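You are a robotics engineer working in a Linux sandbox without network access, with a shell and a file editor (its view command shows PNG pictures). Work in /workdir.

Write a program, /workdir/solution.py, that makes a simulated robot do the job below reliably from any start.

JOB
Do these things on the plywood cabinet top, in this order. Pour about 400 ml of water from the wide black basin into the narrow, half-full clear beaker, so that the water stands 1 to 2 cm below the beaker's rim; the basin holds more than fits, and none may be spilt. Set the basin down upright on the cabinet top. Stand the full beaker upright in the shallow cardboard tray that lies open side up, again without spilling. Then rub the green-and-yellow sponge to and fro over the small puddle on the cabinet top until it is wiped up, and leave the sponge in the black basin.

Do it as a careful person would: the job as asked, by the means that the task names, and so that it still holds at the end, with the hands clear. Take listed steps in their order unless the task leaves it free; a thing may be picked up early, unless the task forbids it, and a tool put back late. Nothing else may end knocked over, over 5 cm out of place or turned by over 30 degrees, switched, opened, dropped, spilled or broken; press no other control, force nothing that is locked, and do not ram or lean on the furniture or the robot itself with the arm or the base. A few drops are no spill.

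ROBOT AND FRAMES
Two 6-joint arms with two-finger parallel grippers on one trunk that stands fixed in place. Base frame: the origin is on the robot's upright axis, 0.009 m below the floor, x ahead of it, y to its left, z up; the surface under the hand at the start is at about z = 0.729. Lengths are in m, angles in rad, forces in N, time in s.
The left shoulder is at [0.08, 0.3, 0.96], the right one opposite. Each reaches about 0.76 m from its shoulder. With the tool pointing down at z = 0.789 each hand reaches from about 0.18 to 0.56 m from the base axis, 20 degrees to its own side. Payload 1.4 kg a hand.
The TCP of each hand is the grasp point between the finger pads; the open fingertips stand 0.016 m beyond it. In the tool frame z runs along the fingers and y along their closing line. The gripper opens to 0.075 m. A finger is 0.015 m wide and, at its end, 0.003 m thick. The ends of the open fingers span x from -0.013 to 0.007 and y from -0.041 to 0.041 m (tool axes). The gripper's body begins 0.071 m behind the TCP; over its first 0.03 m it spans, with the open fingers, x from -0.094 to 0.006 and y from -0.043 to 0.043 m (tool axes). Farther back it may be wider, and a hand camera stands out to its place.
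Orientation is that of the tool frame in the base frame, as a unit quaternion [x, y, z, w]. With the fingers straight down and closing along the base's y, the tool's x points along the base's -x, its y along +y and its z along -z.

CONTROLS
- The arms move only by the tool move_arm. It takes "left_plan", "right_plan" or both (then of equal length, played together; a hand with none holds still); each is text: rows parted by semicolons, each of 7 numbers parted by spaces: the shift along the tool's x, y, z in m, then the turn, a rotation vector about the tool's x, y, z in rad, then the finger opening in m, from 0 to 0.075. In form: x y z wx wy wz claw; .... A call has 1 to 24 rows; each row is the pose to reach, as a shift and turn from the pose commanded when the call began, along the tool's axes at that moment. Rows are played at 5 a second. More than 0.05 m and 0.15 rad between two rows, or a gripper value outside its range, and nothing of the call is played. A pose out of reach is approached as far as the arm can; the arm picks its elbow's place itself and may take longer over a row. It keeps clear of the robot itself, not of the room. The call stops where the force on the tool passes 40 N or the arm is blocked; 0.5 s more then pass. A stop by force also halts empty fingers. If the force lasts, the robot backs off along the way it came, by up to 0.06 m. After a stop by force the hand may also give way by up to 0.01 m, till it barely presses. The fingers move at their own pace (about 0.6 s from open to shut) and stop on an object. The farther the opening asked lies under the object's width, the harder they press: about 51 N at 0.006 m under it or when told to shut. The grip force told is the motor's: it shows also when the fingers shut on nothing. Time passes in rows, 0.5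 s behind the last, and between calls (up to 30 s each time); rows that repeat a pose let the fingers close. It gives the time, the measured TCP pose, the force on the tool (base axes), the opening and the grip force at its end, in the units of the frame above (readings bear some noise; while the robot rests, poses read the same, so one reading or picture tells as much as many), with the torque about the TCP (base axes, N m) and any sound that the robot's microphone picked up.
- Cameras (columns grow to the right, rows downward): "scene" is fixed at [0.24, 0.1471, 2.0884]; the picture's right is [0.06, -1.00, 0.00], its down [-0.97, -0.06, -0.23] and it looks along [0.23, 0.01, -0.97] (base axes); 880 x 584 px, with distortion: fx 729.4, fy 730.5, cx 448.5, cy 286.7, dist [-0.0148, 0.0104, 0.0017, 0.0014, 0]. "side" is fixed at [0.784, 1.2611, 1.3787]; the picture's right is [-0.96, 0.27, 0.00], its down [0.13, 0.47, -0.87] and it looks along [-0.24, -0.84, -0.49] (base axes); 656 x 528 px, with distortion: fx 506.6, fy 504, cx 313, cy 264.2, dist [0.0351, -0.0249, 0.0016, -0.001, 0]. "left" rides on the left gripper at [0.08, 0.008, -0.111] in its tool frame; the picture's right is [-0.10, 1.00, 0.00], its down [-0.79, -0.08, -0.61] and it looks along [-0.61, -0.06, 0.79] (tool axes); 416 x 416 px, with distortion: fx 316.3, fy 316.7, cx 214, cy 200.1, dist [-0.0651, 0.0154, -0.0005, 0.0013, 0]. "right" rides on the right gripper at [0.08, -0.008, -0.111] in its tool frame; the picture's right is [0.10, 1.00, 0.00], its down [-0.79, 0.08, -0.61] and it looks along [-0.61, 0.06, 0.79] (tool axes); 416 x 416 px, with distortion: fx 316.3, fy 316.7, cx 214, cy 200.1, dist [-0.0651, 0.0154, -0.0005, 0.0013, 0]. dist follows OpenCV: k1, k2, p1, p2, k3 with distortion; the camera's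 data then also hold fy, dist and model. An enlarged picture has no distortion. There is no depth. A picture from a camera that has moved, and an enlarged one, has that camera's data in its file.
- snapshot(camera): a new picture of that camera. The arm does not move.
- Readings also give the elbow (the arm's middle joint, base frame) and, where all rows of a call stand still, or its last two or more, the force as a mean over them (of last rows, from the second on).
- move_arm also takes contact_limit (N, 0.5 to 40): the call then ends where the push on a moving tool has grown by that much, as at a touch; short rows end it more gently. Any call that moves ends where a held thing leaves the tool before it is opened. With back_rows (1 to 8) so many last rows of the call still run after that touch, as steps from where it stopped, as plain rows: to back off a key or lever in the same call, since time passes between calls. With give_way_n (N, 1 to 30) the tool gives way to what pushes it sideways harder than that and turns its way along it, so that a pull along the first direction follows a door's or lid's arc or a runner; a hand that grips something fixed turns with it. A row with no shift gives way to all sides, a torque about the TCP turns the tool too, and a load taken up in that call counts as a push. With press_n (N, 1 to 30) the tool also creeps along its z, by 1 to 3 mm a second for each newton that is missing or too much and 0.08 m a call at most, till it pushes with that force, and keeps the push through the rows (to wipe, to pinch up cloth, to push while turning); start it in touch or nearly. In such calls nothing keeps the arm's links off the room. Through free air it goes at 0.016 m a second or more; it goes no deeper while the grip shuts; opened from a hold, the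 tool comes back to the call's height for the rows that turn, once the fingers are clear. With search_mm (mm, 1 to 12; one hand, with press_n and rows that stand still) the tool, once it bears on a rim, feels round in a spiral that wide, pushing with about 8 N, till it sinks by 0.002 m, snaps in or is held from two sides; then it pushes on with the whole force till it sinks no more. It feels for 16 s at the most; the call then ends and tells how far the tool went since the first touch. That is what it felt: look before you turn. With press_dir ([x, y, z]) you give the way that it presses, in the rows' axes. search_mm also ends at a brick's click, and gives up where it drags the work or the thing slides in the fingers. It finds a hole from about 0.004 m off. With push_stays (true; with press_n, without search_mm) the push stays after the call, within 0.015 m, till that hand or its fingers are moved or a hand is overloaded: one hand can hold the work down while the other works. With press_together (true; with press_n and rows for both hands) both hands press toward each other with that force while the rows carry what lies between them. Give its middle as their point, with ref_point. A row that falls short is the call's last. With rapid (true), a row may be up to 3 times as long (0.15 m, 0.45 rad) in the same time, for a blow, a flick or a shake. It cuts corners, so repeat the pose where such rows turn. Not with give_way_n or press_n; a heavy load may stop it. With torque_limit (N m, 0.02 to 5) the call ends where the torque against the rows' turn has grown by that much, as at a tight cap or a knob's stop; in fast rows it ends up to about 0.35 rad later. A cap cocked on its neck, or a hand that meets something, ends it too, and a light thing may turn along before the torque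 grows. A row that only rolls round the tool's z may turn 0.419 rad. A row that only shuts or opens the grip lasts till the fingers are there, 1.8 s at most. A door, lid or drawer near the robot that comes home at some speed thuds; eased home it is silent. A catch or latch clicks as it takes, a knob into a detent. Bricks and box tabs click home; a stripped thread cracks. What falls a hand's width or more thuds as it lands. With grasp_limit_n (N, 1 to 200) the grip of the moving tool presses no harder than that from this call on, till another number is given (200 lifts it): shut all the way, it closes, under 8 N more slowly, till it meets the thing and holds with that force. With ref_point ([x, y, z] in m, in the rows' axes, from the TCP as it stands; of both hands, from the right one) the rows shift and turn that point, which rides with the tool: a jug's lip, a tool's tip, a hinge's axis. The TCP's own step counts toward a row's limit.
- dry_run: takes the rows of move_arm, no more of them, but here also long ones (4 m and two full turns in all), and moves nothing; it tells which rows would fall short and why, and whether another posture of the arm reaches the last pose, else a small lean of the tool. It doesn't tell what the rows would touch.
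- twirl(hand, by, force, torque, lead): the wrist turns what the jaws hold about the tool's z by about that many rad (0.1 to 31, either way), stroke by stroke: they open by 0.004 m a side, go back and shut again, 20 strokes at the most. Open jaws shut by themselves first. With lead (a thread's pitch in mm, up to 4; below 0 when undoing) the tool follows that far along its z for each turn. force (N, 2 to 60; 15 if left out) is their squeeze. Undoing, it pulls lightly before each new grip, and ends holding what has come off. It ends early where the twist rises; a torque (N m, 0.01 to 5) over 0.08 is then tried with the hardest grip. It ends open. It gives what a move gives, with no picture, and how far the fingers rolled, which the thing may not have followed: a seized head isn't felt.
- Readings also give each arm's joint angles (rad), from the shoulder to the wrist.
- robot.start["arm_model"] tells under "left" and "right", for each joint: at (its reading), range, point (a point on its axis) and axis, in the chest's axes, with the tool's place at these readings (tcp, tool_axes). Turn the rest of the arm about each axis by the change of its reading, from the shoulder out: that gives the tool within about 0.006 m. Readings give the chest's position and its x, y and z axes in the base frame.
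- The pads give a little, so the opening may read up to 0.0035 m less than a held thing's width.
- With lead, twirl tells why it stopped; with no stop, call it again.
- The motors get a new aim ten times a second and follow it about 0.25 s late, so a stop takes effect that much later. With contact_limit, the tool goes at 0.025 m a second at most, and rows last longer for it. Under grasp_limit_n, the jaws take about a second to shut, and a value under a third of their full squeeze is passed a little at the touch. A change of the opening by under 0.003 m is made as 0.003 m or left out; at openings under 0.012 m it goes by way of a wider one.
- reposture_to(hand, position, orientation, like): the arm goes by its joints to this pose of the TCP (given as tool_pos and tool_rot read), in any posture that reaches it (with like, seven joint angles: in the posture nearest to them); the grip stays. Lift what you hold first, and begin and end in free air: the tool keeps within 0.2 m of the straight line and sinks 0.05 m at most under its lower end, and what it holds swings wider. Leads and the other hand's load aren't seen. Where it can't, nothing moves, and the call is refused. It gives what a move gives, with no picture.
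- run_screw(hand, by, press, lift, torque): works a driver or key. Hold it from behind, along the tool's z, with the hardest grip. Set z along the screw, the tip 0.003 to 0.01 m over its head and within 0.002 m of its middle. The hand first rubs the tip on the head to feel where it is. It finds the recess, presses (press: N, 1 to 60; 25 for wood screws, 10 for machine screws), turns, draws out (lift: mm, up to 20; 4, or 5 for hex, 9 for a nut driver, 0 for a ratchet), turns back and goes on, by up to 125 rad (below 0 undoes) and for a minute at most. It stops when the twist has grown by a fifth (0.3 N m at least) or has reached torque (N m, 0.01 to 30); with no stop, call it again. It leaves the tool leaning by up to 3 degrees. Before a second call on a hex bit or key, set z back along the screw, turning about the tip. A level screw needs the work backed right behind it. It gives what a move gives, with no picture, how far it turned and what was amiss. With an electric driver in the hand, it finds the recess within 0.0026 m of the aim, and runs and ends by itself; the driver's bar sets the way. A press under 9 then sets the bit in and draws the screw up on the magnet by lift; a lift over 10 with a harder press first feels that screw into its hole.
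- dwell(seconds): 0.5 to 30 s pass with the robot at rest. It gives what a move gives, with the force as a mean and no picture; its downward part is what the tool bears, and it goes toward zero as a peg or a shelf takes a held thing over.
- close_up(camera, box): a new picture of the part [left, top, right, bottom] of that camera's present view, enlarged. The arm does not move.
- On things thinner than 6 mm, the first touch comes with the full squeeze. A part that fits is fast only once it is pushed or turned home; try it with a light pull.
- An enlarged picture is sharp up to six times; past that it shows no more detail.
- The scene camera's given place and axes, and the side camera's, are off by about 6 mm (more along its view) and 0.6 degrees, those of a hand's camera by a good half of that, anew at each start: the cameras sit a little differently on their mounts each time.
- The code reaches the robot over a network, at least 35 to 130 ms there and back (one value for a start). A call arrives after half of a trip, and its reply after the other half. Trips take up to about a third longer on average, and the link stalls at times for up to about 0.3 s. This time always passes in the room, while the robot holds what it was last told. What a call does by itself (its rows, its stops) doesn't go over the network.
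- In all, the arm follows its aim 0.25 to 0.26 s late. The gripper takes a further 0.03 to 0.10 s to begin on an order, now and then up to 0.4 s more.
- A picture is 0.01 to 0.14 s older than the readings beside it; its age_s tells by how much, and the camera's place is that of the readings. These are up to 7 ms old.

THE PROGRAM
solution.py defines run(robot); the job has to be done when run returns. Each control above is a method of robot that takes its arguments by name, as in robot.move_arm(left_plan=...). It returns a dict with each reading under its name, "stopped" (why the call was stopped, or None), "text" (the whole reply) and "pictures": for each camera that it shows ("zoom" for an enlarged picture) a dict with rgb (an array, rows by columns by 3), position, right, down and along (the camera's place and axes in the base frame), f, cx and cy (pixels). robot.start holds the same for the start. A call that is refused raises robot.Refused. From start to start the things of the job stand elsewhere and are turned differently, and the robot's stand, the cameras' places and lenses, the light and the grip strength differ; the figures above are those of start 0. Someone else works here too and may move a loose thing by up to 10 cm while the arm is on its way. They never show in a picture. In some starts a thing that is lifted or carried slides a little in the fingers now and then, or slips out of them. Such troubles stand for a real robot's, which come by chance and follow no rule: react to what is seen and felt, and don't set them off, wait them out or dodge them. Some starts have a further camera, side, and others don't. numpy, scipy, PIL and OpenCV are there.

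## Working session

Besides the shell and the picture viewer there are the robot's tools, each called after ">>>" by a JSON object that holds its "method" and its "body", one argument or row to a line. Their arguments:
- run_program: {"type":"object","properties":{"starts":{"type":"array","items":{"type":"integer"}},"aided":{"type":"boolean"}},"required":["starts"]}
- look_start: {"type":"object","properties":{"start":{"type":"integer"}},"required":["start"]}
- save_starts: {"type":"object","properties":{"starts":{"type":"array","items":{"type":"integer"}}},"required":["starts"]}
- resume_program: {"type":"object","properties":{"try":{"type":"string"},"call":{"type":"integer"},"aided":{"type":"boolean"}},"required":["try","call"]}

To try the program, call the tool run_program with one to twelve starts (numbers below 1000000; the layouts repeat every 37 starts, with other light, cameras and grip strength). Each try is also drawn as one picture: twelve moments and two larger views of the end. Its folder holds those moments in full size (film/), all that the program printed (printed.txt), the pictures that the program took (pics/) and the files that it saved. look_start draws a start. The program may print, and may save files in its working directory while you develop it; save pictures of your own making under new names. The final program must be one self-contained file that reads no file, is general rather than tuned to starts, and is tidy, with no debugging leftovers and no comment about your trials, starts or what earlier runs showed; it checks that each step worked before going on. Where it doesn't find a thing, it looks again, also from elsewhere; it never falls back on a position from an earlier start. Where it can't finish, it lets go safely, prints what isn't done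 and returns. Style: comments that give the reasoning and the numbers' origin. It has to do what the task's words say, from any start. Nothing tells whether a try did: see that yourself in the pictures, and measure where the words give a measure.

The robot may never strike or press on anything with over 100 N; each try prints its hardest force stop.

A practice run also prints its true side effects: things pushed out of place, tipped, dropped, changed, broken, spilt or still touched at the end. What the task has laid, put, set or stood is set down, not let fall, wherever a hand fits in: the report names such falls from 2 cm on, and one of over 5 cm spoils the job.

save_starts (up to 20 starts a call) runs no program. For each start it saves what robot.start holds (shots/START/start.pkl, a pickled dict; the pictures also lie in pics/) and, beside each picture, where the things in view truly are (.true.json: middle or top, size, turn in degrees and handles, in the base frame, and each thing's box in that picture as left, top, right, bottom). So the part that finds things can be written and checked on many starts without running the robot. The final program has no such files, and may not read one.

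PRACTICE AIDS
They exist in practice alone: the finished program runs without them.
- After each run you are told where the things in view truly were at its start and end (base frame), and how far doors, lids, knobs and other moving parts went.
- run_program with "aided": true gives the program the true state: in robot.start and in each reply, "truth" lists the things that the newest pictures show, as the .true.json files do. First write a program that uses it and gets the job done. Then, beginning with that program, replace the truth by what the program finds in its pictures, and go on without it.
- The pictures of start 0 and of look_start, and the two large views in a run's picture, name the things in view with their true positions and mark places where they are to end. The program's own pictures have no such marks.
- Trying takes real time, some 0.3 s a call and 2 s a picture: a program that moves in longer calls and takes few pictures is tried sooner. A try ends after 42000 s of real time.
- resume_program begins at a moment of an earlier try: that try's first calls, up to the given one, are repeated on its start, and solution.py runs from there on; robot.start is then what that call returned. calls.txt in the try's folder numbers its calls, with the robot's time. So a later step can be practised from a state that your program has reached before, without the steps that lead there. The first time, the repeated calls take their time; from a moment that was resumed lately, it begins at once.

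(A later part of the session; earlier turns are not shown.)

```bash
cd /workdir/dev; cat src/30_calib.py src/40_vessel.py
```

```text
# --------------------------------------------------------------- calibration

# All that either arm can reach on the cabinet, with a border.
WORK_LOW, WORK_HIGH = np.array([0.18, -0.66]), np.array([1.04, 0.48])
# Middle of the last 4 mm of the open fingers' outline, in the tool frame.
FINGERTIPS = np.array([[0.004, -0.0400, 0.0135], [0.004, 0.0400, 0.0135]])
# Places over the cabinet (for the left arm) with pitch, lean and roll in degrees: each shows
# the top to the hand camera, and together they work every joint.
SURVEY_POSES = (((0.42, 0.19, 0.97), 8, 0, 0), ((0.53, 0.21, 0.98), 22, -15, 65),
                ((0.60, 0.13, 1.00), 45, 25, 95), ((0.50, -0.02, 0.98), 30, -20, -70),
                ((0.42, 0.03, 0.96), 14, 20, -35))


class Overview:
    """Pictures that together cover the work area."""

    def __init__(self, top, tiles):
        self.top, self.tiles = top, tiles

    def flatten(self, grid, z):
        image = np.zeros(grid.xy.shape[:2] + (3,), np.float32)
        seen = np.zeros(grid.xy.shape[:2], bool)
        for tile in self.tiles:
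            part, shown = tile.flatten(grid, z)
            image[shown], seen = part[shown], seen | shown
        return image, seen


def scene_overview(rig):
    """The scene camera's, enlarged in four parts."""
    left, top, right, bottom = rig.box_round("scene", [
        [x, y, rig.top] for x in (WORK_LOW[0], WORK_HIGH[0]) for y in (WORK_LOW[1], WORK_HIGH[1])])
    u, v = (left + right) / 2, (top + bottom) / 2
    return Overview(rig.top, [rig.look("scene", box=[a, b, c, d])
                              for a, c in ((left, u + 6), (u - 6, right))
                              for b, d in ((top, v + 6), (v - 6, bottom))])


def hand_overview(rig):
    return Overview(rig.top, [view for arm in rig.arms.values() for view, _ in survey(rig, arm)])


def survey(rig, arm):
    """The hand camera's pictures of the top, each with the joint angles as read."""
    found = []
    for place, pitch, lean, roll in SURVEY_POSES:
        place = np.array(place) * [1, arm.sign, 1]
        arm.travel(pose(place, tool_axes(arm.bearing(place), pitch * DEG,
                                         lean * DEG * arm.sign, roll * DEG * arm.sign)))
        found.append((rig.look(arm.side), arm.joints(arm.told())))
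    arm.park()
    return found


def grain(image, seen):
    """Fine detail of the bright surfaces, whatever the light; dark things are masked out."""
    level = np.log(image + 20) @ np.float32([0.2, 0.3, 0.5])
    bright = image.mean(-1)
    mask = cv2.erode(np.uint8(seen & (bright > 0.5 * np.percentile(bright[seen], 80))), disc(2))
    fine, coarse = (blur(level * mask, s) / (blur(mask, s) + 1e-6) for s in (1, 3))
    return np.tanh((fine - coarse) * mask / 0.02), mask


def peak_shift(before, peak, after):
    """Where a parabola through three samples has its top."""
    return 0.5 * (before - after) / np.minimum(before + after - 2 * peak, -1e-9)


def match_grain(view, pattern, grid, z):
    """Pairs of a hand camera's rays and the spots of the mapped top that they meet."""
    half = 14
    flat = np.array([[grid.step, 0, grid.low[0]], [0, grid.step, grid.low[1]], [0, 0, z], [0, 0, 1]])
    cell_to_pixel = view.K @ inv(view.pose)[:3] @ flat
    cells = grid.cell(grid.xy)
    offset = grid.at_height(z) - view.pose[:3, 3]
    steep = (norm(offset, axis=-1) < 2.25 * -offset[..., 2]) & (offset @ view.pose[:3, 2] > 0)
    # The first search covers 6 degrees of error; each fit straightens the next one's patches.
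    for search, tolerance in ((40, 4.0), (10, 1.5), (3, 0.6)):
        pixels = cv2.perspectiveTransform(cells, cell_to_pixel)
        detail, mask = grain(view.sample(pixels), view.shows(pixels) & steep)
        edge, pairs = half + search, []
        usable = cv2.blur(np.float32(mask), (2 * half + 1,) * 2)[edge:-edge:10, edge:-edge:10] > 0.8
        for i, j in np.argwhere(usable) * 10 + edge:
            fit = cv2.matchTemplate(pattern[i - edge:i + edge + 1, j - edge:j + edge + 1],
                                    detail[i - half:i + half + 1, j - half:j + half + 1],
                                    cv2.TM_CCOEFF_NORMED)
            a, b = np.unravel_index(fit.argmax(), fit.shape)
            if fit[a, b] > 0.5 and 0 < a < 2 * search and 0 < b < 2 * search:
                pairs.append([i, j, i + a - search + peak_shift(*fit[a - 1:a + 2, b]),
                              j + b - search + peak_shift(*fit[a, b - 1:b + 2])])
        if len(pairs) < 30:
            return None
        here, there = np.float32(pairs)[:, :2].copy(), np.float32(pairs)[:, 2:].copy()
        H, agree = cv2.findHomography(here, there, cv2.RANSAC, tolerance)
        if H is None or agree.sum() < 30:
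            return None
        cell_to_pixel = cell_to_pixel @ inv(H)
    there = there[agree.ravel() > 0].astype(float)
    there = there[np.linspace(0, len(there) - 1, 30).astype(int)]
    pixels = cv2.perspectiveTransform(there[None], cell_to_pixel)[0]
    return view.rays(pixels), np.c_[grid.place(there), np.full(len(there), z)]


def fingertip_rays(views, mount):
    """The fingers are what stays dark in all of a hand's pictures."""
    gray = np.max([blur(view.rgb.mean(-1), 0.6) for view in views], 0)
    expected = apply(inv(mount), FINGERTIPS) @ views[0].K.T
    tips = []
    for u, v in (expected[:, :2] / expected[:, 2:] - 40).astype(int):
        patch = cv2.resize(gray[v:v + 80, u:u + 80], None, fx=4, fy=4, interpolation=cv2.INTER_CUBIC)
        parts, _ = ndimage.label(patch < (np.percentile(patch, 1) + np.median(patch)) / 2)
        if not parts[-1].any():
            return None
        rows, columns = np.nonzero(parts == np.bincount(parts[-1])[1:].argmax() + 1)
        end = rows < rows.min() + 32
        tips.append([u + (columns[end].mean() - 1.5) / 4, v + (rows[end].mean() - 1.5) / 4])
    return views[0].rays(tips)


def calibrate(rig):
    """Bring both arms, three cameras and the cabinet top into one frame.

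    The hands lie up to 6 degrees off their readings, too much for a full beaker. The plywood's
    grain, seen by the scene camera and from several poses of each hand, gives the joint offsets,
    the cameras' true places and the top's height in one least-squares fit.
    """
    grid = Grid(WORK_LOW, WORK_HIGH, 0.0015)
    rig.park()
    pattern, _ = grain(*scene_overview(rig).flatten(grid, rig.top))
    sights, tips = [], {}
    homes = {arm: arm.home for arm in (rig.right, rig.left)}
    for arm in homes:
        views, angles = zip(*survey(rig, arm))
        for view, q in zip(views, angles):
            pairs = match_grain(view, pattern, grid, rig.top)
            if pairs:
                sights.append((arm, q, pairs[0], apply(inv(rig.scene_pose), pairs[1])))
        if sum(sight[0] is arm for sight in sights) < 2:
            raise Trouble(f"the {arm.side} camera doesn't make out the cabinet top")
        tips[arm] = fingertip_rays(views, arm.mount)

    # Unknowns, in units of the errors that the robot's description gives: the scene camera, the
    # top's height, and for each arm its joint offsets, its camera's seat and the few millimetres
    # by which the TCP is off in the start pose.
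    arm_spread = ([0.006, 0.012, 0.012, 0.06, 0.04, 0.05] + 3 * [0.004] + [0.003, 0.003, 0.005]
                  + 3 * [0.002])
    spread = np.array(3 * [0.008] + [0.005, 0.005, 0.01] + [0.015] + 2 * arm_spread)

    def unpack(scaled):
        x, found = scaled * spread, {}
        for (arm, home), part in zip(homes.items(), x[7:].reshape(2, -1)):
            shift = part[12:] + (arm.forward(home) - arm.forward(home + part[:6]))[:3, 3]
            found[arm] = part[:6], shift, arm.mount @ small_pose(part[6:])
        return rig.scene_pose @ small_pose(x), rig.top + x[6], found

    def misfit(scaled):
        scene, top, found = unpack(scaled)
        errors = [0.3 * scaled]
        for arm, q, hand_rays, scene_rays in sights:
            offsets, shift, mount = found[arm]
            camera = pose(shift) @ arm.forward(q + offsets) @ mount
            gap = hit_level(camera, hand_rays, top) - hit_level(scene, scene_rays, top)
            errors.append(gap[:, :2].ravel() / 0.01)
        for arm, rays in tips.items():
            if rays is not None:
                seen = hit_level(found[arm][2], rays, FINGERTIPS[0, 2])
                errors.append((seen - FINGERTIPS)[:, :2].ravel() / 0.002)
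        return np.concatenate(errors)

    fit = least_squares(misfit, np.zeros(len(spread)), loss="soft_l1")
    DBG('calib', locals())
    rig.scene_pose, rig.top, found = unpack(fit.x)
    for arm, (offsets, shift, mount) in found.items():
        q = arm.joints(arm.command)
        arm.offsets, arm.shift, arm.mount = offsets, shift, mount
        arm.shoulder = arm.shoulder + shift
        arm.command, arm.aim = arm.forward(q), arm.forward(q + offsets)


# ------------------------------------------------------------------- vessels

class Vessel:
    """A round, thin-walled vessel. Its frame sits in the middle of its foot, z up its axis."""

    def __init__(self, name, height, radii, grasp, weight):
        self.name, self.height = name, height
        self.foot, neck, self.rim = radii       # outside: at the foot, atop the wall, of the rim
        self.grasp = grasp                      # the wall's radius and lean 3 cm under the rim
        self.weight = weight                    # empty, in N
        self.slope = np.arctan2(neck - self.foot, height)
        # Its inside as cubes of 4 mm, to reckon volumes and centres of mass at any tilt.
        across = np.arange(-0.086, 0.09, 0.004)
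        cubes = np.stack(np.meshgrid(across, across, np.arange(WALL + 0.002, height, 0.004)), -1)
        self.cubes = cubes[norm(cubes[..., :2], axis=-1) < self.inner(cubes[..., 2])]
        # What stays below the lowest point of the rim, tilt by tilt.
        self.tilts = np.arange(0, 84, 2) * DEG
        ups = np.array([-np.sin(self.tilts), 0 * self.tilts, np.cos(self.tilts)])
        below = ([self.inner(height), 0, height] - self.cubes) @ ups
        self.kept = CUBE_LITRES * np.clip(below / 0.004 + 0.5, 0, 1).sum(0)

    def inner(self, height):
        return self.foot - WALL + height * np.tan(self.slope)

    def litres_at(self, level):
        return 1000 * np.pi * self.inner((level + WALL) / 2) ** 2 * (level - WALL)

    def level_of(self, litres):
        levels = np.linspace(WALL, self.height)
        return np.interp(litres, self.litres_at(levels), levels)

    def litres_kept(self, tilt):
        return np.interp(tilt, self.tilts, self.kept)

    def brim_tilt(self, litres):
        """The tilt at which so much water reaches the lip."""
        return np.interp(-litres, -self.kept, self.tilts)

    def load(self, place, litres):
        """Weight times (x, y, z, 1) of its centre of mass, in the vessel's frame."""
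        lowest = np.argsort(self.cubes @ place[2, :3])[:max(int(litres / CUBE_LITRES), 1)]
        return (9.8 * litres * np.r_[self.cubes[lowest].mean(0), 1]
                + self.weight * np.array([0, 0, 0.4 * self.height, 1]))

    def gap(self, place, balls, hollow=False):
        """Least distance from these balls to the vessel, taken as solid, or to its wall alone."""
        local = apply(inv(place), balls[:, :3])
        radius = np.interp(local[:, 2], [0, self.height], [self.foot, self.rim])
        out = norm(local[:, :2], axis=1) - radius
        if hollow:
            out = np.abs(out + WALL) - WALL
        over = np.abs(local[:, 2] - self.height / 2) - self.height / 2
        distance = np.where((out > 0) & (over > 0), np.hypot(out, over), np.maximum(out, over))
        return (distance - balls[:, 3]).min()

    def outline(self, place, border=0.0):
        """Points round its foot and its rim."""
        return apply(place, np.r_[ring(self.foot + border, -border),
                                  ring(self.rim + border, self.height + border)])

    def contour(self, place, view):
        """The closed line on the vessel, in its own frame, that the view sees as its outline."""
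        points = np.concatenate([ring(r, z, 72) for r, z in (
            (self.foot - 0.005, 0), (self.foot + 0.001, 0.008), (self.rim, self.height))])
        pixels = view.project(apply(place, points))
        hull = cv2.convexHull(np.float32(pixels), returnPoints=False).ravel()
        hull = np.r_[hull, hull[0]]
        length = np.r_[0, np.cumsum(norm(np.diff(pixels[hull], axis=0), axis=1))]
        even = np.linspace(0, length[-1], 100, endpoint=False)
        return np.stack([np.interp(even, length, axis) for axis in points[hull].T], -1)

    def balls(self, place):
        return np.c_[self.outline(place), np.zeros(72)]

    def pinch(self, pitch, way):
        """The tool's pose in the vessel's frame when it pinches the wall on the side `way` of y.

        Both vessels are wider than the gripper opens. The fingers lie flat on the wall, pitched
        forward for reach, and go as deep as the gripper's body (0.071 m behind the TCP) lets
        them, since the water's weight levers them apart. The TCP lies ahead of the wall's apex,
        so that the part of the slanting fingers that is under the rim is centred on it.
        """
        depth = min(0.071 * np.cos(pitch) - 0.006 * np.sin(pitch) - 0.012, 0.032)
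        radius, lean = self.grasp[0], rx(-way * self.grasp[1])
        tcp = [0, way * radius, self.height - 0.03] + lean @ [0.014 * np.tan(pitch), 0, 0.03 - depth]
        return pose(tcp, lean @ ry(-pitch) @ FINGERS_DOWN)


# Sizes are read off enlarged pictures of the two; the weights are those of so much plastic.
WALL = 0.003
CUBE_LITRES = 1000 * 0.004 ** 3
BASIN = Vessel("basin", 0.107, (0.0655, 0.0805, 0.086), (0.074, 12 * DEG), 1.1)
BEAKER = Vessel("beaker", 0.140, (0.0495, 0.056, 0.056), (0.0525, 1 * DEG), 0.9)
TRAY_HALF, TRAY_WALL, TRAY_FLOOR = np.array([0.106, 0.15]), 0.037, 0.004
SPONGE = np.array([0.09, 0.06, 0.032])


def room_in_tray(tray, beaker):
    """From the foot of a beaker at that place to the tray's nearest wall; negative outside."""
    return (TRAY_HALF - np.abs((inv(tray) @ beaker)[:2, 3])).min() - BEAKER.foot
```

```bash
cd /workdir/dev; cat src/50_see.py src/60_hold.py
```

```text
# -------------------------------------------------------------------- seeing

class Edges:
    """Where the edges of a picture lie and which way they run, whatever their contrast."""

    def __init__(self, view, near, size=0.0007):
        """`size` is the blur in metres at the distance of the point `near`."""
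        sigma = max(size * view.scale(near), 1.0)
        v, u = np.gradient(blur(np.log(view.rgb + 30.0), sigma), axis=(0, 1))
        uu, vv, uv = (u * u).sum(-1), (v * v).sum(-1), (u * v).sum(-1)
        energy = uu + vv + 1e-12
        strongest = cv2.dilate(energy, disc(2 * sigma)) + 3 * np.percentile(energy, 40)
        self.view = view
        self.field = np.dstack([vv - uu, -2 * uv]) / np.sqrt(energy * strongest)[..., None]

    def support(self, curves):
        """For each of some like, closed curves: how much of what is in view runs along an edge."""
        pixels = self.view.project(curves)
        shown = self.view.shows(pixels[0]) & ~hidden(self.view.pose[:3, 3], curves[0], self.view.balls)
        u, v = np.moveaxis(np.roll(pixels, -1, 1) - np.roll(pixels, 1, 1), -1, 0)
        field = cv2.remap(self.field, np.float32(np.clip(pixels, -9, 1e4)), None, cv2.INTER_LINEAR)
        along = (field[..., 0] * (u * u - v * v) + field[..., 1] * 2 * u * v) / (u * u + v * v + 1e-9)
        return np.maximum(along, 0) @ shown / max(shown.sum(), len(shown) / 4)


def search(score, start, spread, rounds=8):
    """Maximise a score by drawing samples ever closer round the best ones."""
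    random = np.random.default_rng(0)
    best = np.array([start], float)
    samples = start + random.uniform(-1, 1, (900, len(start))) * spread
    for _ in range(rounds):
        samples = np.r_[best, samples]
        scores = score(samples)
        best = samples[np.argsort(-scores)[:24]]
        a, b, c = random.integers(0, [6, 24, 24], (250, 3)).T
        samples = best[a] + random.uniform(0.1, 0.8, (250, 1)) * (best[b] - best[c])
    return best[0], scores.max()


def fit_rim(edges, vessel, place, spread):
    """The vessel's place, shifted by up to `spread` till its rim lies on edges; and how well."""
    radii = [vessel.rim, vessel.rim - WALL] if vessel is BEAKER else [vessel.rim]
    rims = [apply(place, ring(radius, vessel.height, 72)) for radius in radii]
    shift, support = search(lambda shifts: np.mean([edges.support(rim + shifts[:, None])
                                                    for rim in rims], 0), np.zeros(3), spread)
    return pose(shift) @ place, support


def fit_level(edges, place, low):
    """The height over the beaker's foot at which the water meets its wall; and how clearly."""
    levels = np.arange(low, BEAKER.height - 0.005, 0.00025)
    support = edges.support(apply(place, [ring(BEAKER.inner(level), level, 72) for level in levels]))
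    DBG('level', locals())
    return levels[support.argmax()], support.max()


def basin_depth(view, place):
    """The water's depth in the basin: up to there it greys the black of the far wall."""
    away = place[:3, 3] - view.pose[:3, 3]
    ways = heading(np.arctan2(away[1], away[0]) + np.linspace(-1, 1, 41))
    levels = np.arange(0, BASIN.height - 0.01, 0.00025)[:, None]
    wall = place[:3, 3] + ways[:, None] * BASIN.inner(levels) + levels * UP
    tone = np.log(np.median(view.sample(view.project(wall)).mean(-1), 0) + 20)
    return levels[ndimage.gaussian_filter1d(tone, 8, order=1).argmin(), 0]


def fit_held(views, vessel, place, pivot, marks):
    """A held vessel's true place: the expected one, turned about the grip and slid a little.

    `pivot` is the grip in the vessel's frame. A slide round the wall changes nothing on a round
    vessel, which leaves three turns and two shifts.
    """
    spread = np.array([12 * DEG, 16 * DEG, 16 * DEG, 0.006, 0.014])

    def moved(changes):
        T = np.tile(np.eye(4), (len(changes), 1, 1))
        T[:, :3, :3], T[:, 1:3, 3] = Rotation.from_rotvec(changes[:, :3]).as_matrix(), changes[:, 3:]
        return place @ pose(pivot) @ T @ pose(-pivot)

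    def score(changes):
        T = moved(changes).transpose(0, 2, 1)
        supports = [edges.support(line @ T[:, :3, :3] + T[:, 3:, :3]) for edges, line in lines]
        return np.mean(supports, 0) - 0.04 * ((changes / spread) ** 2).sum(1)    # small is likelier

    change = np.zeros(5)
    for size, reach in ((0.005, 1.0), (0.002, 0.4), (0.0007, 0.15)):
        guess = moved(change[None])[0]
        lines = [(edges, line) for edges in [Edges(view, guess[:3, 3], size) for view in views]
                 for line in [vessel.contour(guess, edges.view)] + marks]
        change, support = search(score, change, reach * spread, rounds=16)
    return moved(change[None])[0], support


class Map:
    """The scene camera's pictures laid flat at some height, in colours relative to plywood."""

    def __init__(self, overview, height, step=0.002):
        self.grid, self.z = Grid(WORK_LOW, WORK_HIGH, step), overview.top + height
        image, self.seen = overview.flatten(self.grid, self.z)
        # Brightness, then red against blue, then pink against green, weighted so that pale and
        # dark grain give the same.
        tones = np.log(blur(image, 1.0) + 10) @ np.float32(
            [[1 / 3, 1, 1], [1 / 3, 0, -1.45], [1 / 3, -1, 0.45]])
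        # Of the brighter half of the area, the plywood is the warmer part.
        sample = tones[self.seen]
        sample = sample[sample[:, 0] > np.median(sample[:, 0])]
        sample = sample[sample[:, 1] > np.percentile(sample[:, 1], 40)]
        self.light, self.warm, self.pink = np.moveaxis(tones - np.median(sample, 0), -1, 0)

    def mean(self, image, inner, outer):
        """For each cell, the image's mean over a ring round it."""
        radius = norm(Grid.around([0, 0], (outer // self.grid.step + 1) * self.grid.step + 1e-9,
                                  self.grid.step).xy, axis=-1)
        kernel = np.float32((radius >= inner) & (radius <= outer))
        return cv2.filter2D(np.float32(image * self.seen), -1, kernel / kernel.sum(),
                            borderType=cv2.BORDER_CONSTANT)

    def plywood(self):
        """The bare top, wet or dry: the largest stretch in the colours of the wood."""
        light, warm, pink = (blur(tone, 1.5) for tone in (self.light, self.warm, self.pink))
        wood = (self.seen & (light > -0.45) & (warm > -0.075) & (warm < 0.2)
                & (pink > -0.04) & (pink < 0.009 + 0.1 * np.maximum(warm, 0)))
        wood = cv2.morphologyEx(cv2.medianBlur(np.uint8(wood), 5), cv2.MORPH_OPEN, disc(4))
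        parts, _ = ndimage.label(wood)
        largest = parts == np.bincount(parts.ravel(), minlength=2)[1:].argmax() + 1
        return cv2.morphologyEx(np.uint8(largest), cv2.MORPH_CLOSE, disc(8)) > 0      # knots

    def wet(self):
        """Rises by about 1 under water: it is darker, colder and greener, a shadow only darker."""
        return -(3 * self.light + 8 * self.warm + 42 * self.pink)

    def hull(self, points):
        """The cells within the convex hull of these points."""
        corners = cv2.convexHull(np.int32(np.round(self.grid.cell(points))[:, ::-1]))
        return cv2.fillConvexPoly(np.zeros(self.seen.shape, np.uint8), corners, 1) > 0

    def behind(self, camera, points):
        """The cells that a thing with these corners hides from the camera."""
        return self.hull(hit_level(camera, apply(inv(camera), points), self.z))

    def depth_in(self, mask):
        """How far each cell lies inside the mask, in metres; negative outside."""
        distance = ndimage.distance_transform_edt
        return (distance(mask) - distance(~mask)) * self.grid.step

    def peak(self, score):
        return self.grid.place(np.unravel_index(score.argmax(), score.shape)), score.max()


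def ramp(value, zero, one):
    return np.clip((value - zero) / (one - zero), 0, 1)


def spot_basin(overview):
    """A black ring of the basin's size on a bright ground; and how well it fits (1 at best)."""
    flat = Map(overview, BASIN.height)
    dark, bright = ramp(flat.light, -0.7, -1.2), ramp(flat.light, -0.9, -0.5)
    return flat.peak(flat.mean(dark, BASIN.rim - 0.01, BASIN.rim)
                     + flat.mean(bright, BASIN.rim, BASIN.rim + 0.015) - 1)


def spot_beaker(overview, level):
    """The water in the beaker shows as a pale disc, colder and greener than what is round it."""
    flat = Map(overview, level)
    water = (ramp(blur(flat.pink, 1.5), -0.015, -0.035) * ramp(flat.pink, -0.2, -0.12)
             * ramp(flat.warm, -0.04, -0.09) * ramp(flat.light, -0.7, -0.5)
             * ramp(flat.light, 0.1, 0.0))
    radius = BEAKER.inner(level)
    return flat.peak(flat.mean(water, 0, radius) - flat.mean(water, radius, radius + 0.015))


def spot_tray(overview):
    """The open tray's place. Its unbleached inside is pinker than plywood and other cardboard."""
    flat = Map(overview, TRAY_WALL, step=0.004)
    card = (ramp(flat.pink, 0.004, 0.014) * ramp(flat.pink, 0.09, 0.06)
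            * ramp(np.abs(flat.warm + 0.03), 0.11, 0.07) * ramp(flat.light, -0.8, -0.5))
    offsets, found = Grid.around([0, 0], 0.22 + 1e-9, flat.grid.step).at_height(0), []
    for angle in np.arange(0, 180, 2) * DEG:
        out = (np.abs(offsets @ rz(angle))[..., :2] - TRAY_HALF - 0.004).max(-1)
        inside, border = out < 0, (out >= 0) & (out < 0.02)
        kernel = np.float32(inside / inside.sum() - 0.5 * border / border.sum())
        middle, fit = flat.peak(cv2.filter2D(np.float32((card - 0.4) * flat.seen), -1, kernel,
                                             borderType=cv2.BORDER_CONSTANT))
        found.append((pose([*middle, overview.top + TRAY_FLOOR], rz(angle)), fit))
    return max(found, key=lambda entry: entry[1])


def green(image):
    level = np.log(image + 10)
    return level[..., 1] - np.maximum(level[..., 0], level[..., 2] + 0.1) > 0.1


def spot_sponge(source, grid, top):
    """The sponge's place on the top (x along it), from its green face; None if there is none."""
    image, seen = source.flatten(grid, top + SPONGE[2] - 0.002)
    mask = cv2.morphologyEx(np.uint8(green(blur(image, 1.0)) & seen), cv2.MORPH_OPEN, disc(2))
    for outline in cv2.findContours(mask, cv2.RETR_EXTERNAL, cv2.CHAIN_APPROX_NONE)[0]:
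        points = np.float32(grid.place(outline[:, 0, ::-1]))
        middle, size, angle = cv2.minAreaRect(points)
        if (np.abs(np.sort(size)[::-1] - SPONGE[:2]).max() < 0.009
                and cv2.contourArea(points) > 0.85 * size[0] * size[1]):
            return pose([*middle, top], rz((angle + 90 * (size[1] > size[0])) * DEG))
    return None


def closed_edge(flat, bare, middle):
    """The outline round `middle` along which the wood turns brighter; and how much of it does."""
    radii = np.arange(0.01, 0.085, 0.0015)
    points = middle + (ring(1.0, count=72)[:, None] * radii[:, None])[..., :2]
    tone = flat.grid.value(flat.light + 0.6 * flat.warm, points)       # the grain cancels in this
    step = ramp(ndimage.convolve1d(tone, [1, 0, 0, 0, -1], mode="nearest"), 0.015, 0.06)
    step = np.where(flat.grid.value(bare, points) > 0.5, step, 0.25)       # out of sight
    total = np.tile(step, (2, 1))       # twice round, so that the path closes
    for ray in range(1, len(total)):
        total[ray] += ndimage.maximum_filter1d(total[ray - 1], 5)
    path = [total[-1].argmax()]
    for row in total[-2::-1]:
        low = max(path[-1] - 2, 0)
        path.append(low + row[low:path[-1] + 3].argmax())
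    rays, path = np.arange(36, 108) % 72, path[::-1][36:108]
    return points[rays, path], step[rays, path].mean()


def spot_puddle(flat, bare):
    """The outline of the likeliest puddle on the bare top; and how clear it is (about 1).

    Stains in the wood have much the same colour, but no sharp outline.
    """
    inner, outer = (flat.mean(flat.wet() * bare, *span) / (flat.mean(bare, *span) + 1e-3)
                    for span in ((0, 0.035), (0.06, 0.09)))
    score, found = (inner - outer) * (flat.mean(bare, 0, 0.035) > 0.7), []
    for _ in range(5):
        middle, contrast = flat.peak(score)
        outline, sharp = closed_edge(flat, bare, middle)
        found.append((outline, min(contrast, 1) * sharp ** 2))
        score[norm(flat.grid.xy - middle, axis=-1) < 0.06] = 0
    DBG('puddle', locals())
    return max(found, key=lambda entry: entry[1])


def still_wet(outline, before, after):
    """The spots in or near the puddle's outline that are wet now, by the change of the picture."""
    corners = np.int32(np.round(before.grid.cell(outline))[:, ::-1])
    puddle = cv2.fillPoly(np.zeros(before.seen.shape, np.uint8), [corners], 1) > 0
    depth = before.depth_in(puddle)
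    near = (depth > -0.05) & (before.depth_in(before.plywood() & after.plywood()) > 0.012)
    change = after.wet() - before.wet()
    change -= np.median(change[near & (depth < -0.008)])
    wet = np.uint8(near & (blur(change + puddle, 1.5) > 0.65))
    DBG('wet', locals())
    return before.grid.xy[cv2.morphologyEx(wet, cv2.MORPH_OPEN, disc(3)) > 0]


# ------------------------------------------------------------------ carrying

PINCH_OPEN = 0.045
RATING = operator.itemgetter(0)


def clearance(balls, others):
    return (norm(balls[:, None, :3] - others[:, :3], axis=-1) - balls[:, 3:] - others[:, 3]).min()


def merit(margin, gap, enough=0.02):
    """Rates a plan by its joint margin and clearance, each up to plenty; below 0 it won't do."""
    margin, gap = min((margin - 0.03) / 0.25, 1), min(gap / enough, 1)
    return min(margin, gap) * 2 if min(margin, gap) < 0 else np.sqrt(margin * gap)


def best_of(rated, what):
    score, plan = max(rated, key=RATING, default=(-1, None))
    DBG('best', locals())
    if score < 0:
        raise Trouble(f"there is no way to {what}")
    return plan


class Hold:
    """A vessel pinched by its wall. Its moves are given as places of the vessel."""

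    def __init__(self, arm, vessel, place, grip, litres):
        self.arm, self.vessel, self.origin = arm, vessel, place
        self.grip, self.litres = grip, litres
        self.retreat = []       # places by which to get back over the origin

    def aim(self):
        return self.arm.aim @ inv(self.grip)

    def now(self):
        return self.arm.now() @ inv(self.grip)

    def firm(self):
        """The wall reads as 4 to 6 mm, empty fingers as 0."""
        return 0.0012 < self.arm.read("opening") < 0.015

    def play(self, places, litres=None):
        litres = [self.litres] * len(places) if litres is None else litres
        loads = [inv(self.grip) @ self.vessel.load(*state) for state in zip(places, litres)]
        stop = self.arm.play([place @ self.grip for place in places], load=loads)
        self.litres = litres[-1]
        if not self.firm():
            raise Trouble(f"the {self.vessel.name} has slipped out of the fingers")
        if stop:
            raise Trouble(f"the arm with the {self.vessel.name} was stopped: {stop}")

    def move(self, *goals):
        """Each leg starts and ends softly, at about 0.1 m/s^2: the water leans by half a degree."""
        for goal in goals:
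            start = self.aim()
            sweep = norm(self.vessel.outline(goal) - self.vessel.outline(start), axis=1).max()
            rows = int(np.clip(5 * np.pi * np.sqrt(sweep / 0.2), 3, 24))
            shares = (1 - np.cos(np.pi * np.arange(1, rows + 1) / rows)) / 2
            self.play([blend(start, goal, share) for share in shares])

    def shift_weight(self, place, load):
        """Between the top and the arm, over 1.6 s, so that the vessel neither swings nor drags."""
        start, goal = self.arm.aim, place @ self.grip
        self.arm.play([blend(start, goal, share) for share in np.linspace(0, 1, 9)[1:]], load=load)

    def lift(self, height):
        self.shift_weight(raised(self.origin, 0.004),
                          inv(self.grip) @ self.vessel.load(self.origin, self.litres))
        self.move(raised(self.origin, height))

    def measure(self, eye):
        """See how the vessel really lies in the fingers. Returns how far its outline was off."""
        expected, tool = self.now(), self.arm.now()
        views = [self.arm.rig.look(name, self.vessel.outline(expected, 0.03)) for name in ("scene", eye.side)]
        marks = []
        if self.vessel is BEAKER:       # rim and water line show through it, and look much alike
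            level = BEAKER.level_of(self.litres)
            marks = [ring(BEAKER.rim, BEAKER.height, 72), ring(BEAKER.inner(level), level, 72)]
        place, support = fit_held(views, self.vessel, expected, self.grip[:3, 3], marks)
        DBG('held', locals())
        if support < 0.3:
            return 0.0
        self.grip = inv(place) @ tool
        return norm(self.vessel.outline(place) - self.vessel.outline(expected), axis=1).max()

    def go_to(self, place, eye):
        """Bring the vessel to a place, and correct by sight for any slide in the fingers."""
        self.move(place)
        for _ in range(3):
            slid = self.measure(eye)
            self.move(place)
            if slid < 0.006:
                break
        self.arm.settle(1)

    def back_off(self):
        while self.retreat:
            self.move(self.retreat[0])
            self.retreat.pop(0)

    def put_back(self):
        for _ in range(3):
            try:
                if self.firm():
                    self.back_off()
                    self.move(raised(self.origin, max(self.aim()[2, 3] - self.origin[2, 3], 0)))
                    self.set_down(self.origin)
                return
            except Trouble as trouble:
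                print(f"Trouble in putting the {self.vessel.name} back: {trouble}.")

    def set_down(self, place):
        """Lower it till it stands, hand its weight over, and draw the fingers out upward."""
        arm = self.arm
        self.move(raised(place, 0.004), raised(place, -0.002))
        self.shift_weight(raised(place, -0.004), np.zeros(4))
        DBG('down', locals())
        arm.relax()
        arm.grip(0.014)
        arm.grip(PINCH_OPEN)
        arm.move(raised(arm.aim, 0.08), step=0.015, ease=True)


# ------------------------------------------------------------------- pouring

# Water that leaves the lip slowly clings to the outer wall and runs down past the beaker. So the
# basin is tipped briskly and back again, and the depth of each such dip sets the amount.
DIP_RATE, BACK_RATE, DIP_ROWS, SHY_OF_BRIM = 2.4 * DEG, 4 * DEG, 3, 8 * DEG
# Flow over a round lip grows with the square of the head, and so of the litres above the lip.
WEIR = 6.7


class Spout:
    """Places of the basin for pouring toward the azimuth `way` over the point `lip` of its rim."""

    def __init__(self, beaker, way, lip):
        self.beaker, self.way, self.lip = beaker, way, lip

    def beside(self):
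        """Upright, a hand's width from the beaker."""
        return pose(self.beaker[:3, 3] - 0.19 * heading(self.way) + 0.09 * UP, rz(self.way - self.lip))

    def tilted(self, tilt, back=0.0):
        """The lip just short of the beaker's middle, since the stream shoots ahead of it.

        It is as low as leaves a centimetre between the basin's wall and the beaker's rim.
        """
        inside, lean = BEAKER.rim - 0.006, tilt + BASIN.slope
        over = min((inside * np.cos(lean) + 0.006) / np.sin(lean), BASIN.height * np.cos(lean) + 0.014)
        return (pose(self.beaker[:3, 3], rz(self.way))
                @ pose([inside - BEAKER.rim - back, 0, BEAKER.height + over + back / 2], ry(tilt))
                @ pose([-BASIN.rim, 0, -BASIN.height], rz(-self.lip)))


def drain(litres, tilts):
    """The litres in the basin after each row of 0.2 s."""
    left = []
    for start, end in zip(tilts[:-1], tilts[1:]):
        for tilt in np.linspace(start, end, 11)[1:]:
            litres -= 0.02 * WEIR * max(litres - BASIN.litres_kept(tilt), 0) ** 2
        left.append(litres)
    return left


def plan_dip(litres, wanted, start):
    """The tilts, row by row from `start` on, that pour the wanted litres."""
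    end = BASIN.brim_tilt(litres - wanted) - SHY_OF_BRIM
    for deepest in np.arange(end + SHY_OF_BRIM, 84 * DEG, 0.1 * DEG):
        tilts = np.r_[np.linspace(start, deepest, int((deepest - start) / DIP_RATE) + 2),
                      [deepest] * (DIP_ROWS - 1),
                      np.linspace(deepest, end, int((deepest - end) / BACK_RATE) + 2)]
        if litres - drain(litres, tilts)[-1] >= wanted:
            return tilts
    raise Trouble("the basin holds too little water")
```

```bash
cd /workdir/dev; cat wrap.py dbg.py rigs.py replay.py ed.py calls.py drips.py; ls ../runs | tail -12; ls ../runs/016_start5
```

```text
# ---- development wrapper: logs every call
import pickle as _pk, traceback as _tb
np.set_printoptions(suppress=True, linewidth=220, precision=4)
_OUT = []
def say(*a):
    _OUT.append('[%d %.0fs] ' % (_Proxy.n, _Proxy.clock) + ' '.join(str(np.round(x, 4)) if isinstance(x, (float, np.floating)) else str(x) for x in a))
def DBG(tag, v):
    f = globals().get('_dbg_' + tag)
    if f: f(v)
def truth(name):
    for t in _Proxy.truth or []:
        if name in t['name']: return t
class _Proxy:
    n = 0; clock = 0; truth = None
    def __init__(s, robot):
        s._r = robot; s.start = robot.start; s.Refused = robot.Refused
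        _Proxy.n = 0; _Proxy.truth = robot.start.get('truth')
        s.log = [('start', {}, s._pack(robot.start))]
    def _pack(s, r):
        r = dict(r)
        r['pictures'] = {c: {k: (cv2.imencode('.png', v)[1] if k == 'rgb' else v) for k, v in p.items()} for c, p in r.get('pictures', {}).items()}
        return r
    def __getattr__(s, name):
        def f(**kw):
            _Proxy.n += 1
            try: r = getattr(s._r, name)(**kw)
            except s.Refused as e:
                s.log.append((name, kw, str(e))); say('REFUSED', name, e); raise
            s.log.append((name, kw, s._pack(r)))
            _Proxy.clock = r.get('clock', _Proxy.clock); _Proxy.truth = r.get('truth')
            if r.get('stopped'): say('STOPPED', r['stopped'])
            for k in r:
                if 'reach' in k or 'sound' in k or 'heard' in k: say('NOTE', k, r[k])
            return r
        return f
_run = run
def run(robot):
    p = _Proxy(robot); _OUT.clear()
    try: _run(p)
    except BaseException as e:
        say(_tb.format_exc()); print('CRASH', repr(e))
    finally:
        if not getattr(robot, 'is_replay', 0) == 1:
            _pk.dump(p.log, open('log.pkl', 'wb')); open('say.txt', 'w').write('\n'.join(_OUT) + '\n')
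def _dbg_calib(v):
    sc, top, found = v['unpack'](v['fit'].x); e = v['fit'].fun[37:37 + 60 * len(v['sights'])] * 10
    say('calib rms', np.sqrt((e.reshape(-1, 60) ** 2).mean(1)).round(1), 'top', top, 'true', (truth('plywood') or {}).get('top'), 'scene', v['fit'].x[:6].round(1))
    for arm, (o, sh, m) in found.items():
        rays = v['tips'][arm]
        say('  ', arm.side, 'dq', np.degrees(o).round(1), 'seat', ((inv(arm.mount) @ m)[:3, 3] * 1e3).round(1), 'tips', rays is not None and (hit_level(arm.mount, rays, 0.0135)[:, :2] * 1e3).round(1).ravel())
def show(arm, tag=''):
    T = arm.now()
    say(tag, 'p', T[:3, 3], 'dp', ((T[:3, 3] - arm.aim[:3, 3]) * 1e3).round(1), 'dr', np.degrees(turn_vector(T[:3, :3] @ arm.aim[:3, :3].T)).round(1), 'F', arm.read('wrist_force'), 'M', arm.read('wrist_torque'), 'o', arm.read('opening'), arm.read('grip_force'), 'lag', np.degrees(arm.joints(arm.command) - arm.joints(arm.told())).round(1))
def side_look(rig, pts):
    w = View(rig.robot.start['pictures']['side']); p = w.project(pts)
    lo = np.clip(p.min(0), 0, [600, 480]); hi = np.clip(p.max(0), lo + 40, [656, 528])
    rig.call('close_up', camera='side', box=[int(v) for v in (*lo, *hi)])

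def mm(x): return (np.asarray(x) * 1e3).round(1)
def terr(name, place, h):
    t = truth(name); return t and ('err', mm(apply(place, h / 2 * UP) - t['centre']), 'tilt', round(np.arccos(min(place[2, 2], 1)) / DEG, 1).item(), t.get('tilt'))
def _dbg_best(v): say('best', v['what'], round(v['score'], 2))
def _dbg_held(v): s = v['self']; say('held', round(v['support'], 2), 'rot', (turn_vector((inv(v['expected']) @ v['place'])[:3, :3]) / DEG).round(1), 'shift', mm((inv(v['place']) @ v['tool'] - s.grip)[:3, 3]), 'lag', mm((s.arm.now() - s.arm.aim)[:3, 3]), 'o', s.arm.read('opening'), terr(s.vessel.name, v['place'], s.vessel.height))
def _dbg_vessel(v): say('found', v['vessel'].name, v['place'][:2, 3], 'fit', round(v['fit'], 2), round(v['support'], 2), 'level', mm(basin_depth(v['view'], v['place']) if v['vessel'] is BASIN else fit_level(v['edges'], v['place'], 0.056)), terr(v['vessel'].name, v['place'], v['vessel'].height))
def _dbg_stands(v): say('stands', v['vessel'].name, v['name'], round(v['support'], 2), mm((v['found'] - v['place'])[:3, 3]))
def _dbg_read(v): say('level', v['name'], mm(v['level']), round(v['support'], 2), round(v['clear'], 2), mm((v['place'] - v['beaker'])[:3, 3]))
def _dbg_tray(v): say('tray', v['place'][:2, 3], round(v['fit'], 2), truth('hollow') and mm(v['place'][:2, 3] - truth('hollow')['top'][:2]))
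def _dbg_puddle(v): say('puddle', [(o.mean(0).round(2).tolist(), round(float(s), 2)) for o, s in sorted(v['found'], key=lambda e: -e[1])[:2]])
def lag(arm): T = arm.now(); return 'lag', mm((T - arm.aim)[:3, 3]), (turn_vector(T[:3, :3] @ arm.aim[:3, :3].T) / DEG).round(1), 'o', arm.read('opening'), 'F', arm.read('wrist_force')
def _dbg_at(v): say('at', *lag(v['arm']))
def _dbg_down(v): say('down', *lag(v['arm']))
def _dbg_plan(v): sp = v.get('spot', v['self'].basin_goal); say('plan pitch', round(np.arcsin(v['grip'][0, 2]) / DEG), 'yaws', [round(np.arctan2(p[1, 0], p[0, 0]) / DEG) for p in (v['origin'], sp)], 'spot', sp[:2, 3], 'spout' in v and [round(v['spout'].way / DEG), round(v['spout'].lip / DEG)])
def _dbg_dip(v): say('DIP litres', round(v['litres'], 3), 'wanted', round(v['wanted'], 3), 'poured', round(v['poured'], 3), 'infer', mm(v['self'].level), 'tilts', (v['tilts'][[0, v['tilts'].argmax(), -1]] / DEG).round(1), len(v['tilts']))

def _dbg_trouble(v): say('TROUBLE', v['trouble'])
def _dbg_sponge(v): say('sponge', v['sponge'][:2, 3], 'hand-scene', v['seen'] is not None and mm((v['seen'] - v['sponge'])[:2, 3]), truth('sponge') and mm(v['sponge'][:2, 3] - truth('sponge')['centre'][:2]))
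def _dbg_left(v): w = v['wet']; say('WET cm2', len(w) * 0.0225, w.mean(0) if len(w) else '')
def _dbg_stow(v): say('stow h', mm(v['low'][2, 3] - v['self'].rig.top), 'pitch', round(np.arccos(-v['low'][2, 2]) / DEG), *lag(v['arm']))
def _dbg_wet(v):
    i, j = np.int32(v['before'].grid.cell(v['outline'].mean(0))); w = np.s_[max(i - 70, 0):i + 70, j - 80:j + 80]
    ims = [np.clip(x[w], 0, 1)[::-1, ::-1] * 255 for x in (v['before'].light * 2 + 0.7, v['after'].light * 2 + 0.7, (blur(v['change'] + v['puddle'], 1.5) * 0.6 + 0.3) * v['near'])]
    cv2.imwrite('wet%d.png' % _Proxy.n, np.uint8(np.hstack(ims)))
def _dbg_tray2(v): say('tray2', v['tray'][:2, 3], round(v['fit'], 2), 'room', mm(room_in_tray(v['tray'], v['spot'])))
def _dbg_inbasin(v): say('inbasin', [round((m & v['inside']).sum() * 4e-6 / 0.0054, 2).item() for m in (green(v['image']), v['yellow'])])
from replay import *
import sol
def rig_of(run):
    """calibrated rig + first overview of a logged run"""
    log=load(run); r=Replay(log); rig=sol.Rig(r); sol._Proxy.truth=None
    sol.calibrate(rig); ov=sol.scene_overview(rig)
    return log,rig,ov
def view_of(log,rig,n):
    r=unpack(log[n][2]); v=sol.View(list(r['pictures'].values())[0])
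    k=n
    while isinstance(log[k][2],str) or 'left_tool_pos' not in log[k][2]: k-=1
    rig.reply=log[k][2]; v.pose=rig.camera_pose(log[n][1]['camera'])
    for a in rig.arms.values(): a.claw=float(a.read('opening'))
    v.balls=np.concatenate([a.balls(a.now()) for a in rig.arms.values()]); return v
def tru(log,name,n=None):
    for k in (range(len(log)) if n is None else range(n,-1,-1)):
        for t in (not isinstance(log[k][2],str) and log[k][2].get('truth')) or []:
            if name in t['name']: return t

def draw(v,curves,h=520):
    k=h/v.rgb.shape[0]; im=cv2.resize(v.rgb[...,::-1],None,fx=k,fy=k,interpolation=cv2.INTER_CUBIC)
    for c,col in zip(curves,[(0,255,0),(0,0,255),(255,0,0),(0,255,255)]*3):
        hid=sol.hidden(v.pose[:3,3],c,v.balls)
        for p,x in zip((v.project(c)+.5)*k-.5,hid): cv2.circle(im,tuple(int(a*16) for a in np.clip(p,-99,9999)),18,(255,0,255) if x else col,-1,cv2.LINE_AA,4)
    return im
import pickle,cv2,glob,sys,os,numpy as np
def load(run):
    run=sorted(glob.glob(f'/workdir/runs/*{run}/log.pkl'))[-1][:-8] if not os.path.isdir(run) else run
    log=pickle.load(open(run+'/log.pkl','rb'))
    return log
def unpack(r):
    r=dict(r);r['pictures']={c:{k:(cv2.imdecode(v,1) if k=='rgb' else v) for k,v in p.items()} for c,p in r['pictures'].items()};return r
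def img(log,n): return list(unpack(log[n][2])['pictures'].values())[0]['rgb'][...,::-1].copy()
def pics(log,cam=None): return [n for n,e in enumerate(log) if e[0] in('snapshot','close_up') and not isinstance(e[2],str) and cam in(None,e[1]['camera'])]
class End(BaseException): pass
class Replay:
    is_replay=1
    class Refused(Exception): pass
    def __init__(s,log,upto=None): s.log=log[:upto];s.start=unpack(log[0][2]);s.n=0
    def __getattr__(s,name):
        def f(**kw):
            s.n+=1
            if s.n>=len(s.log) or s.log[s.n][0]!=name: raise End(f'diverged at {s.n} {name}')
            r=s.log[s.n][2]
            if isinstance(r,str): raise s.Refused(r)
            return unpack(r)
        return f
def sub(f,a,b):
    f='/workdir/dev/'+f;s=open(f).read();assert s.count(a)==1,(f,s.count(a),a);open(f,'w').write(s.replace(a,b))
from replay import *
log=load(sys.argv[1]);side=sys.argv[4] if len(sys.argv)>4 else 'left';name=sys.argv[5] if len(sys.argv)>5 else 'basin'
for n in range(int(sys.argv[2]),min(int(sys.argv[3])+1,len(log))):
    nm,kw,r=log[n];p=kw.get('left_plan') or kw.get('right_plan') or ''
    t=[(t['centre'],t.get('tilt'),t.get('yaw')) for t in r.get('truth') or [] if name in t['name']]
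    print(n,nm[:5],list(kw)[0][:1],p.count(';')+1,r.get('clock'),'o',r.get(side+'_opening'),r.get(side+'_grip_force'),r.get(side+'_tool_pos'),r.get(side+'_wrist_force'),(r.get('stopped') or '')[:18],[r[k] for k in r if 'sound' in k or 'hear' in k] or '',t or '')
# drips.py run... : the top round the beaker's first place, after it went to the tray
from rigs import *
from sol import *
from sheet import sheet
import re
ims=[]
for run in sys.argv[1:]:
    log=load(run);t=open(sorted(glob.glob(f'/workdir/runs/*{run}/say.txt'))[-1]).read()
    b=np.array(re.search(r'found beaker \[(.*?)\]',t)[1].split(),float)
    n=int(re.search(r'\[(\d+) \d+s\] best pick up the sponge',t)[1]);g=Grid.around(b,.16,.001);out=np.zeros(g.xy.shape[:2]+(3,))
    ks=[k for k in pics(log,'scene') if k<=n][-6:]
    for k in ks:
        v=View(list(unpack(log[k][2])['pictures'].values())[0]);im,s=v.flatten(g,.72);out[s]=im[s]
    ims.append(np.uint8(out[::-1,::-1,::-1]).copy())
sheet(ims,'sh0.png',5,None,1,sys.argv[1:])
013_start3
013_start6
014_start1
015_start6
016_start10
016_start11
016_start2
016_start4
016_start5
016_start7
016_start8
016_start9
calls.txt
film
film.png
log.pkl
pics
printed.txt
say.txt
solution.py
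wet174.png
wet191.png
wet208.png
wet225.png
```

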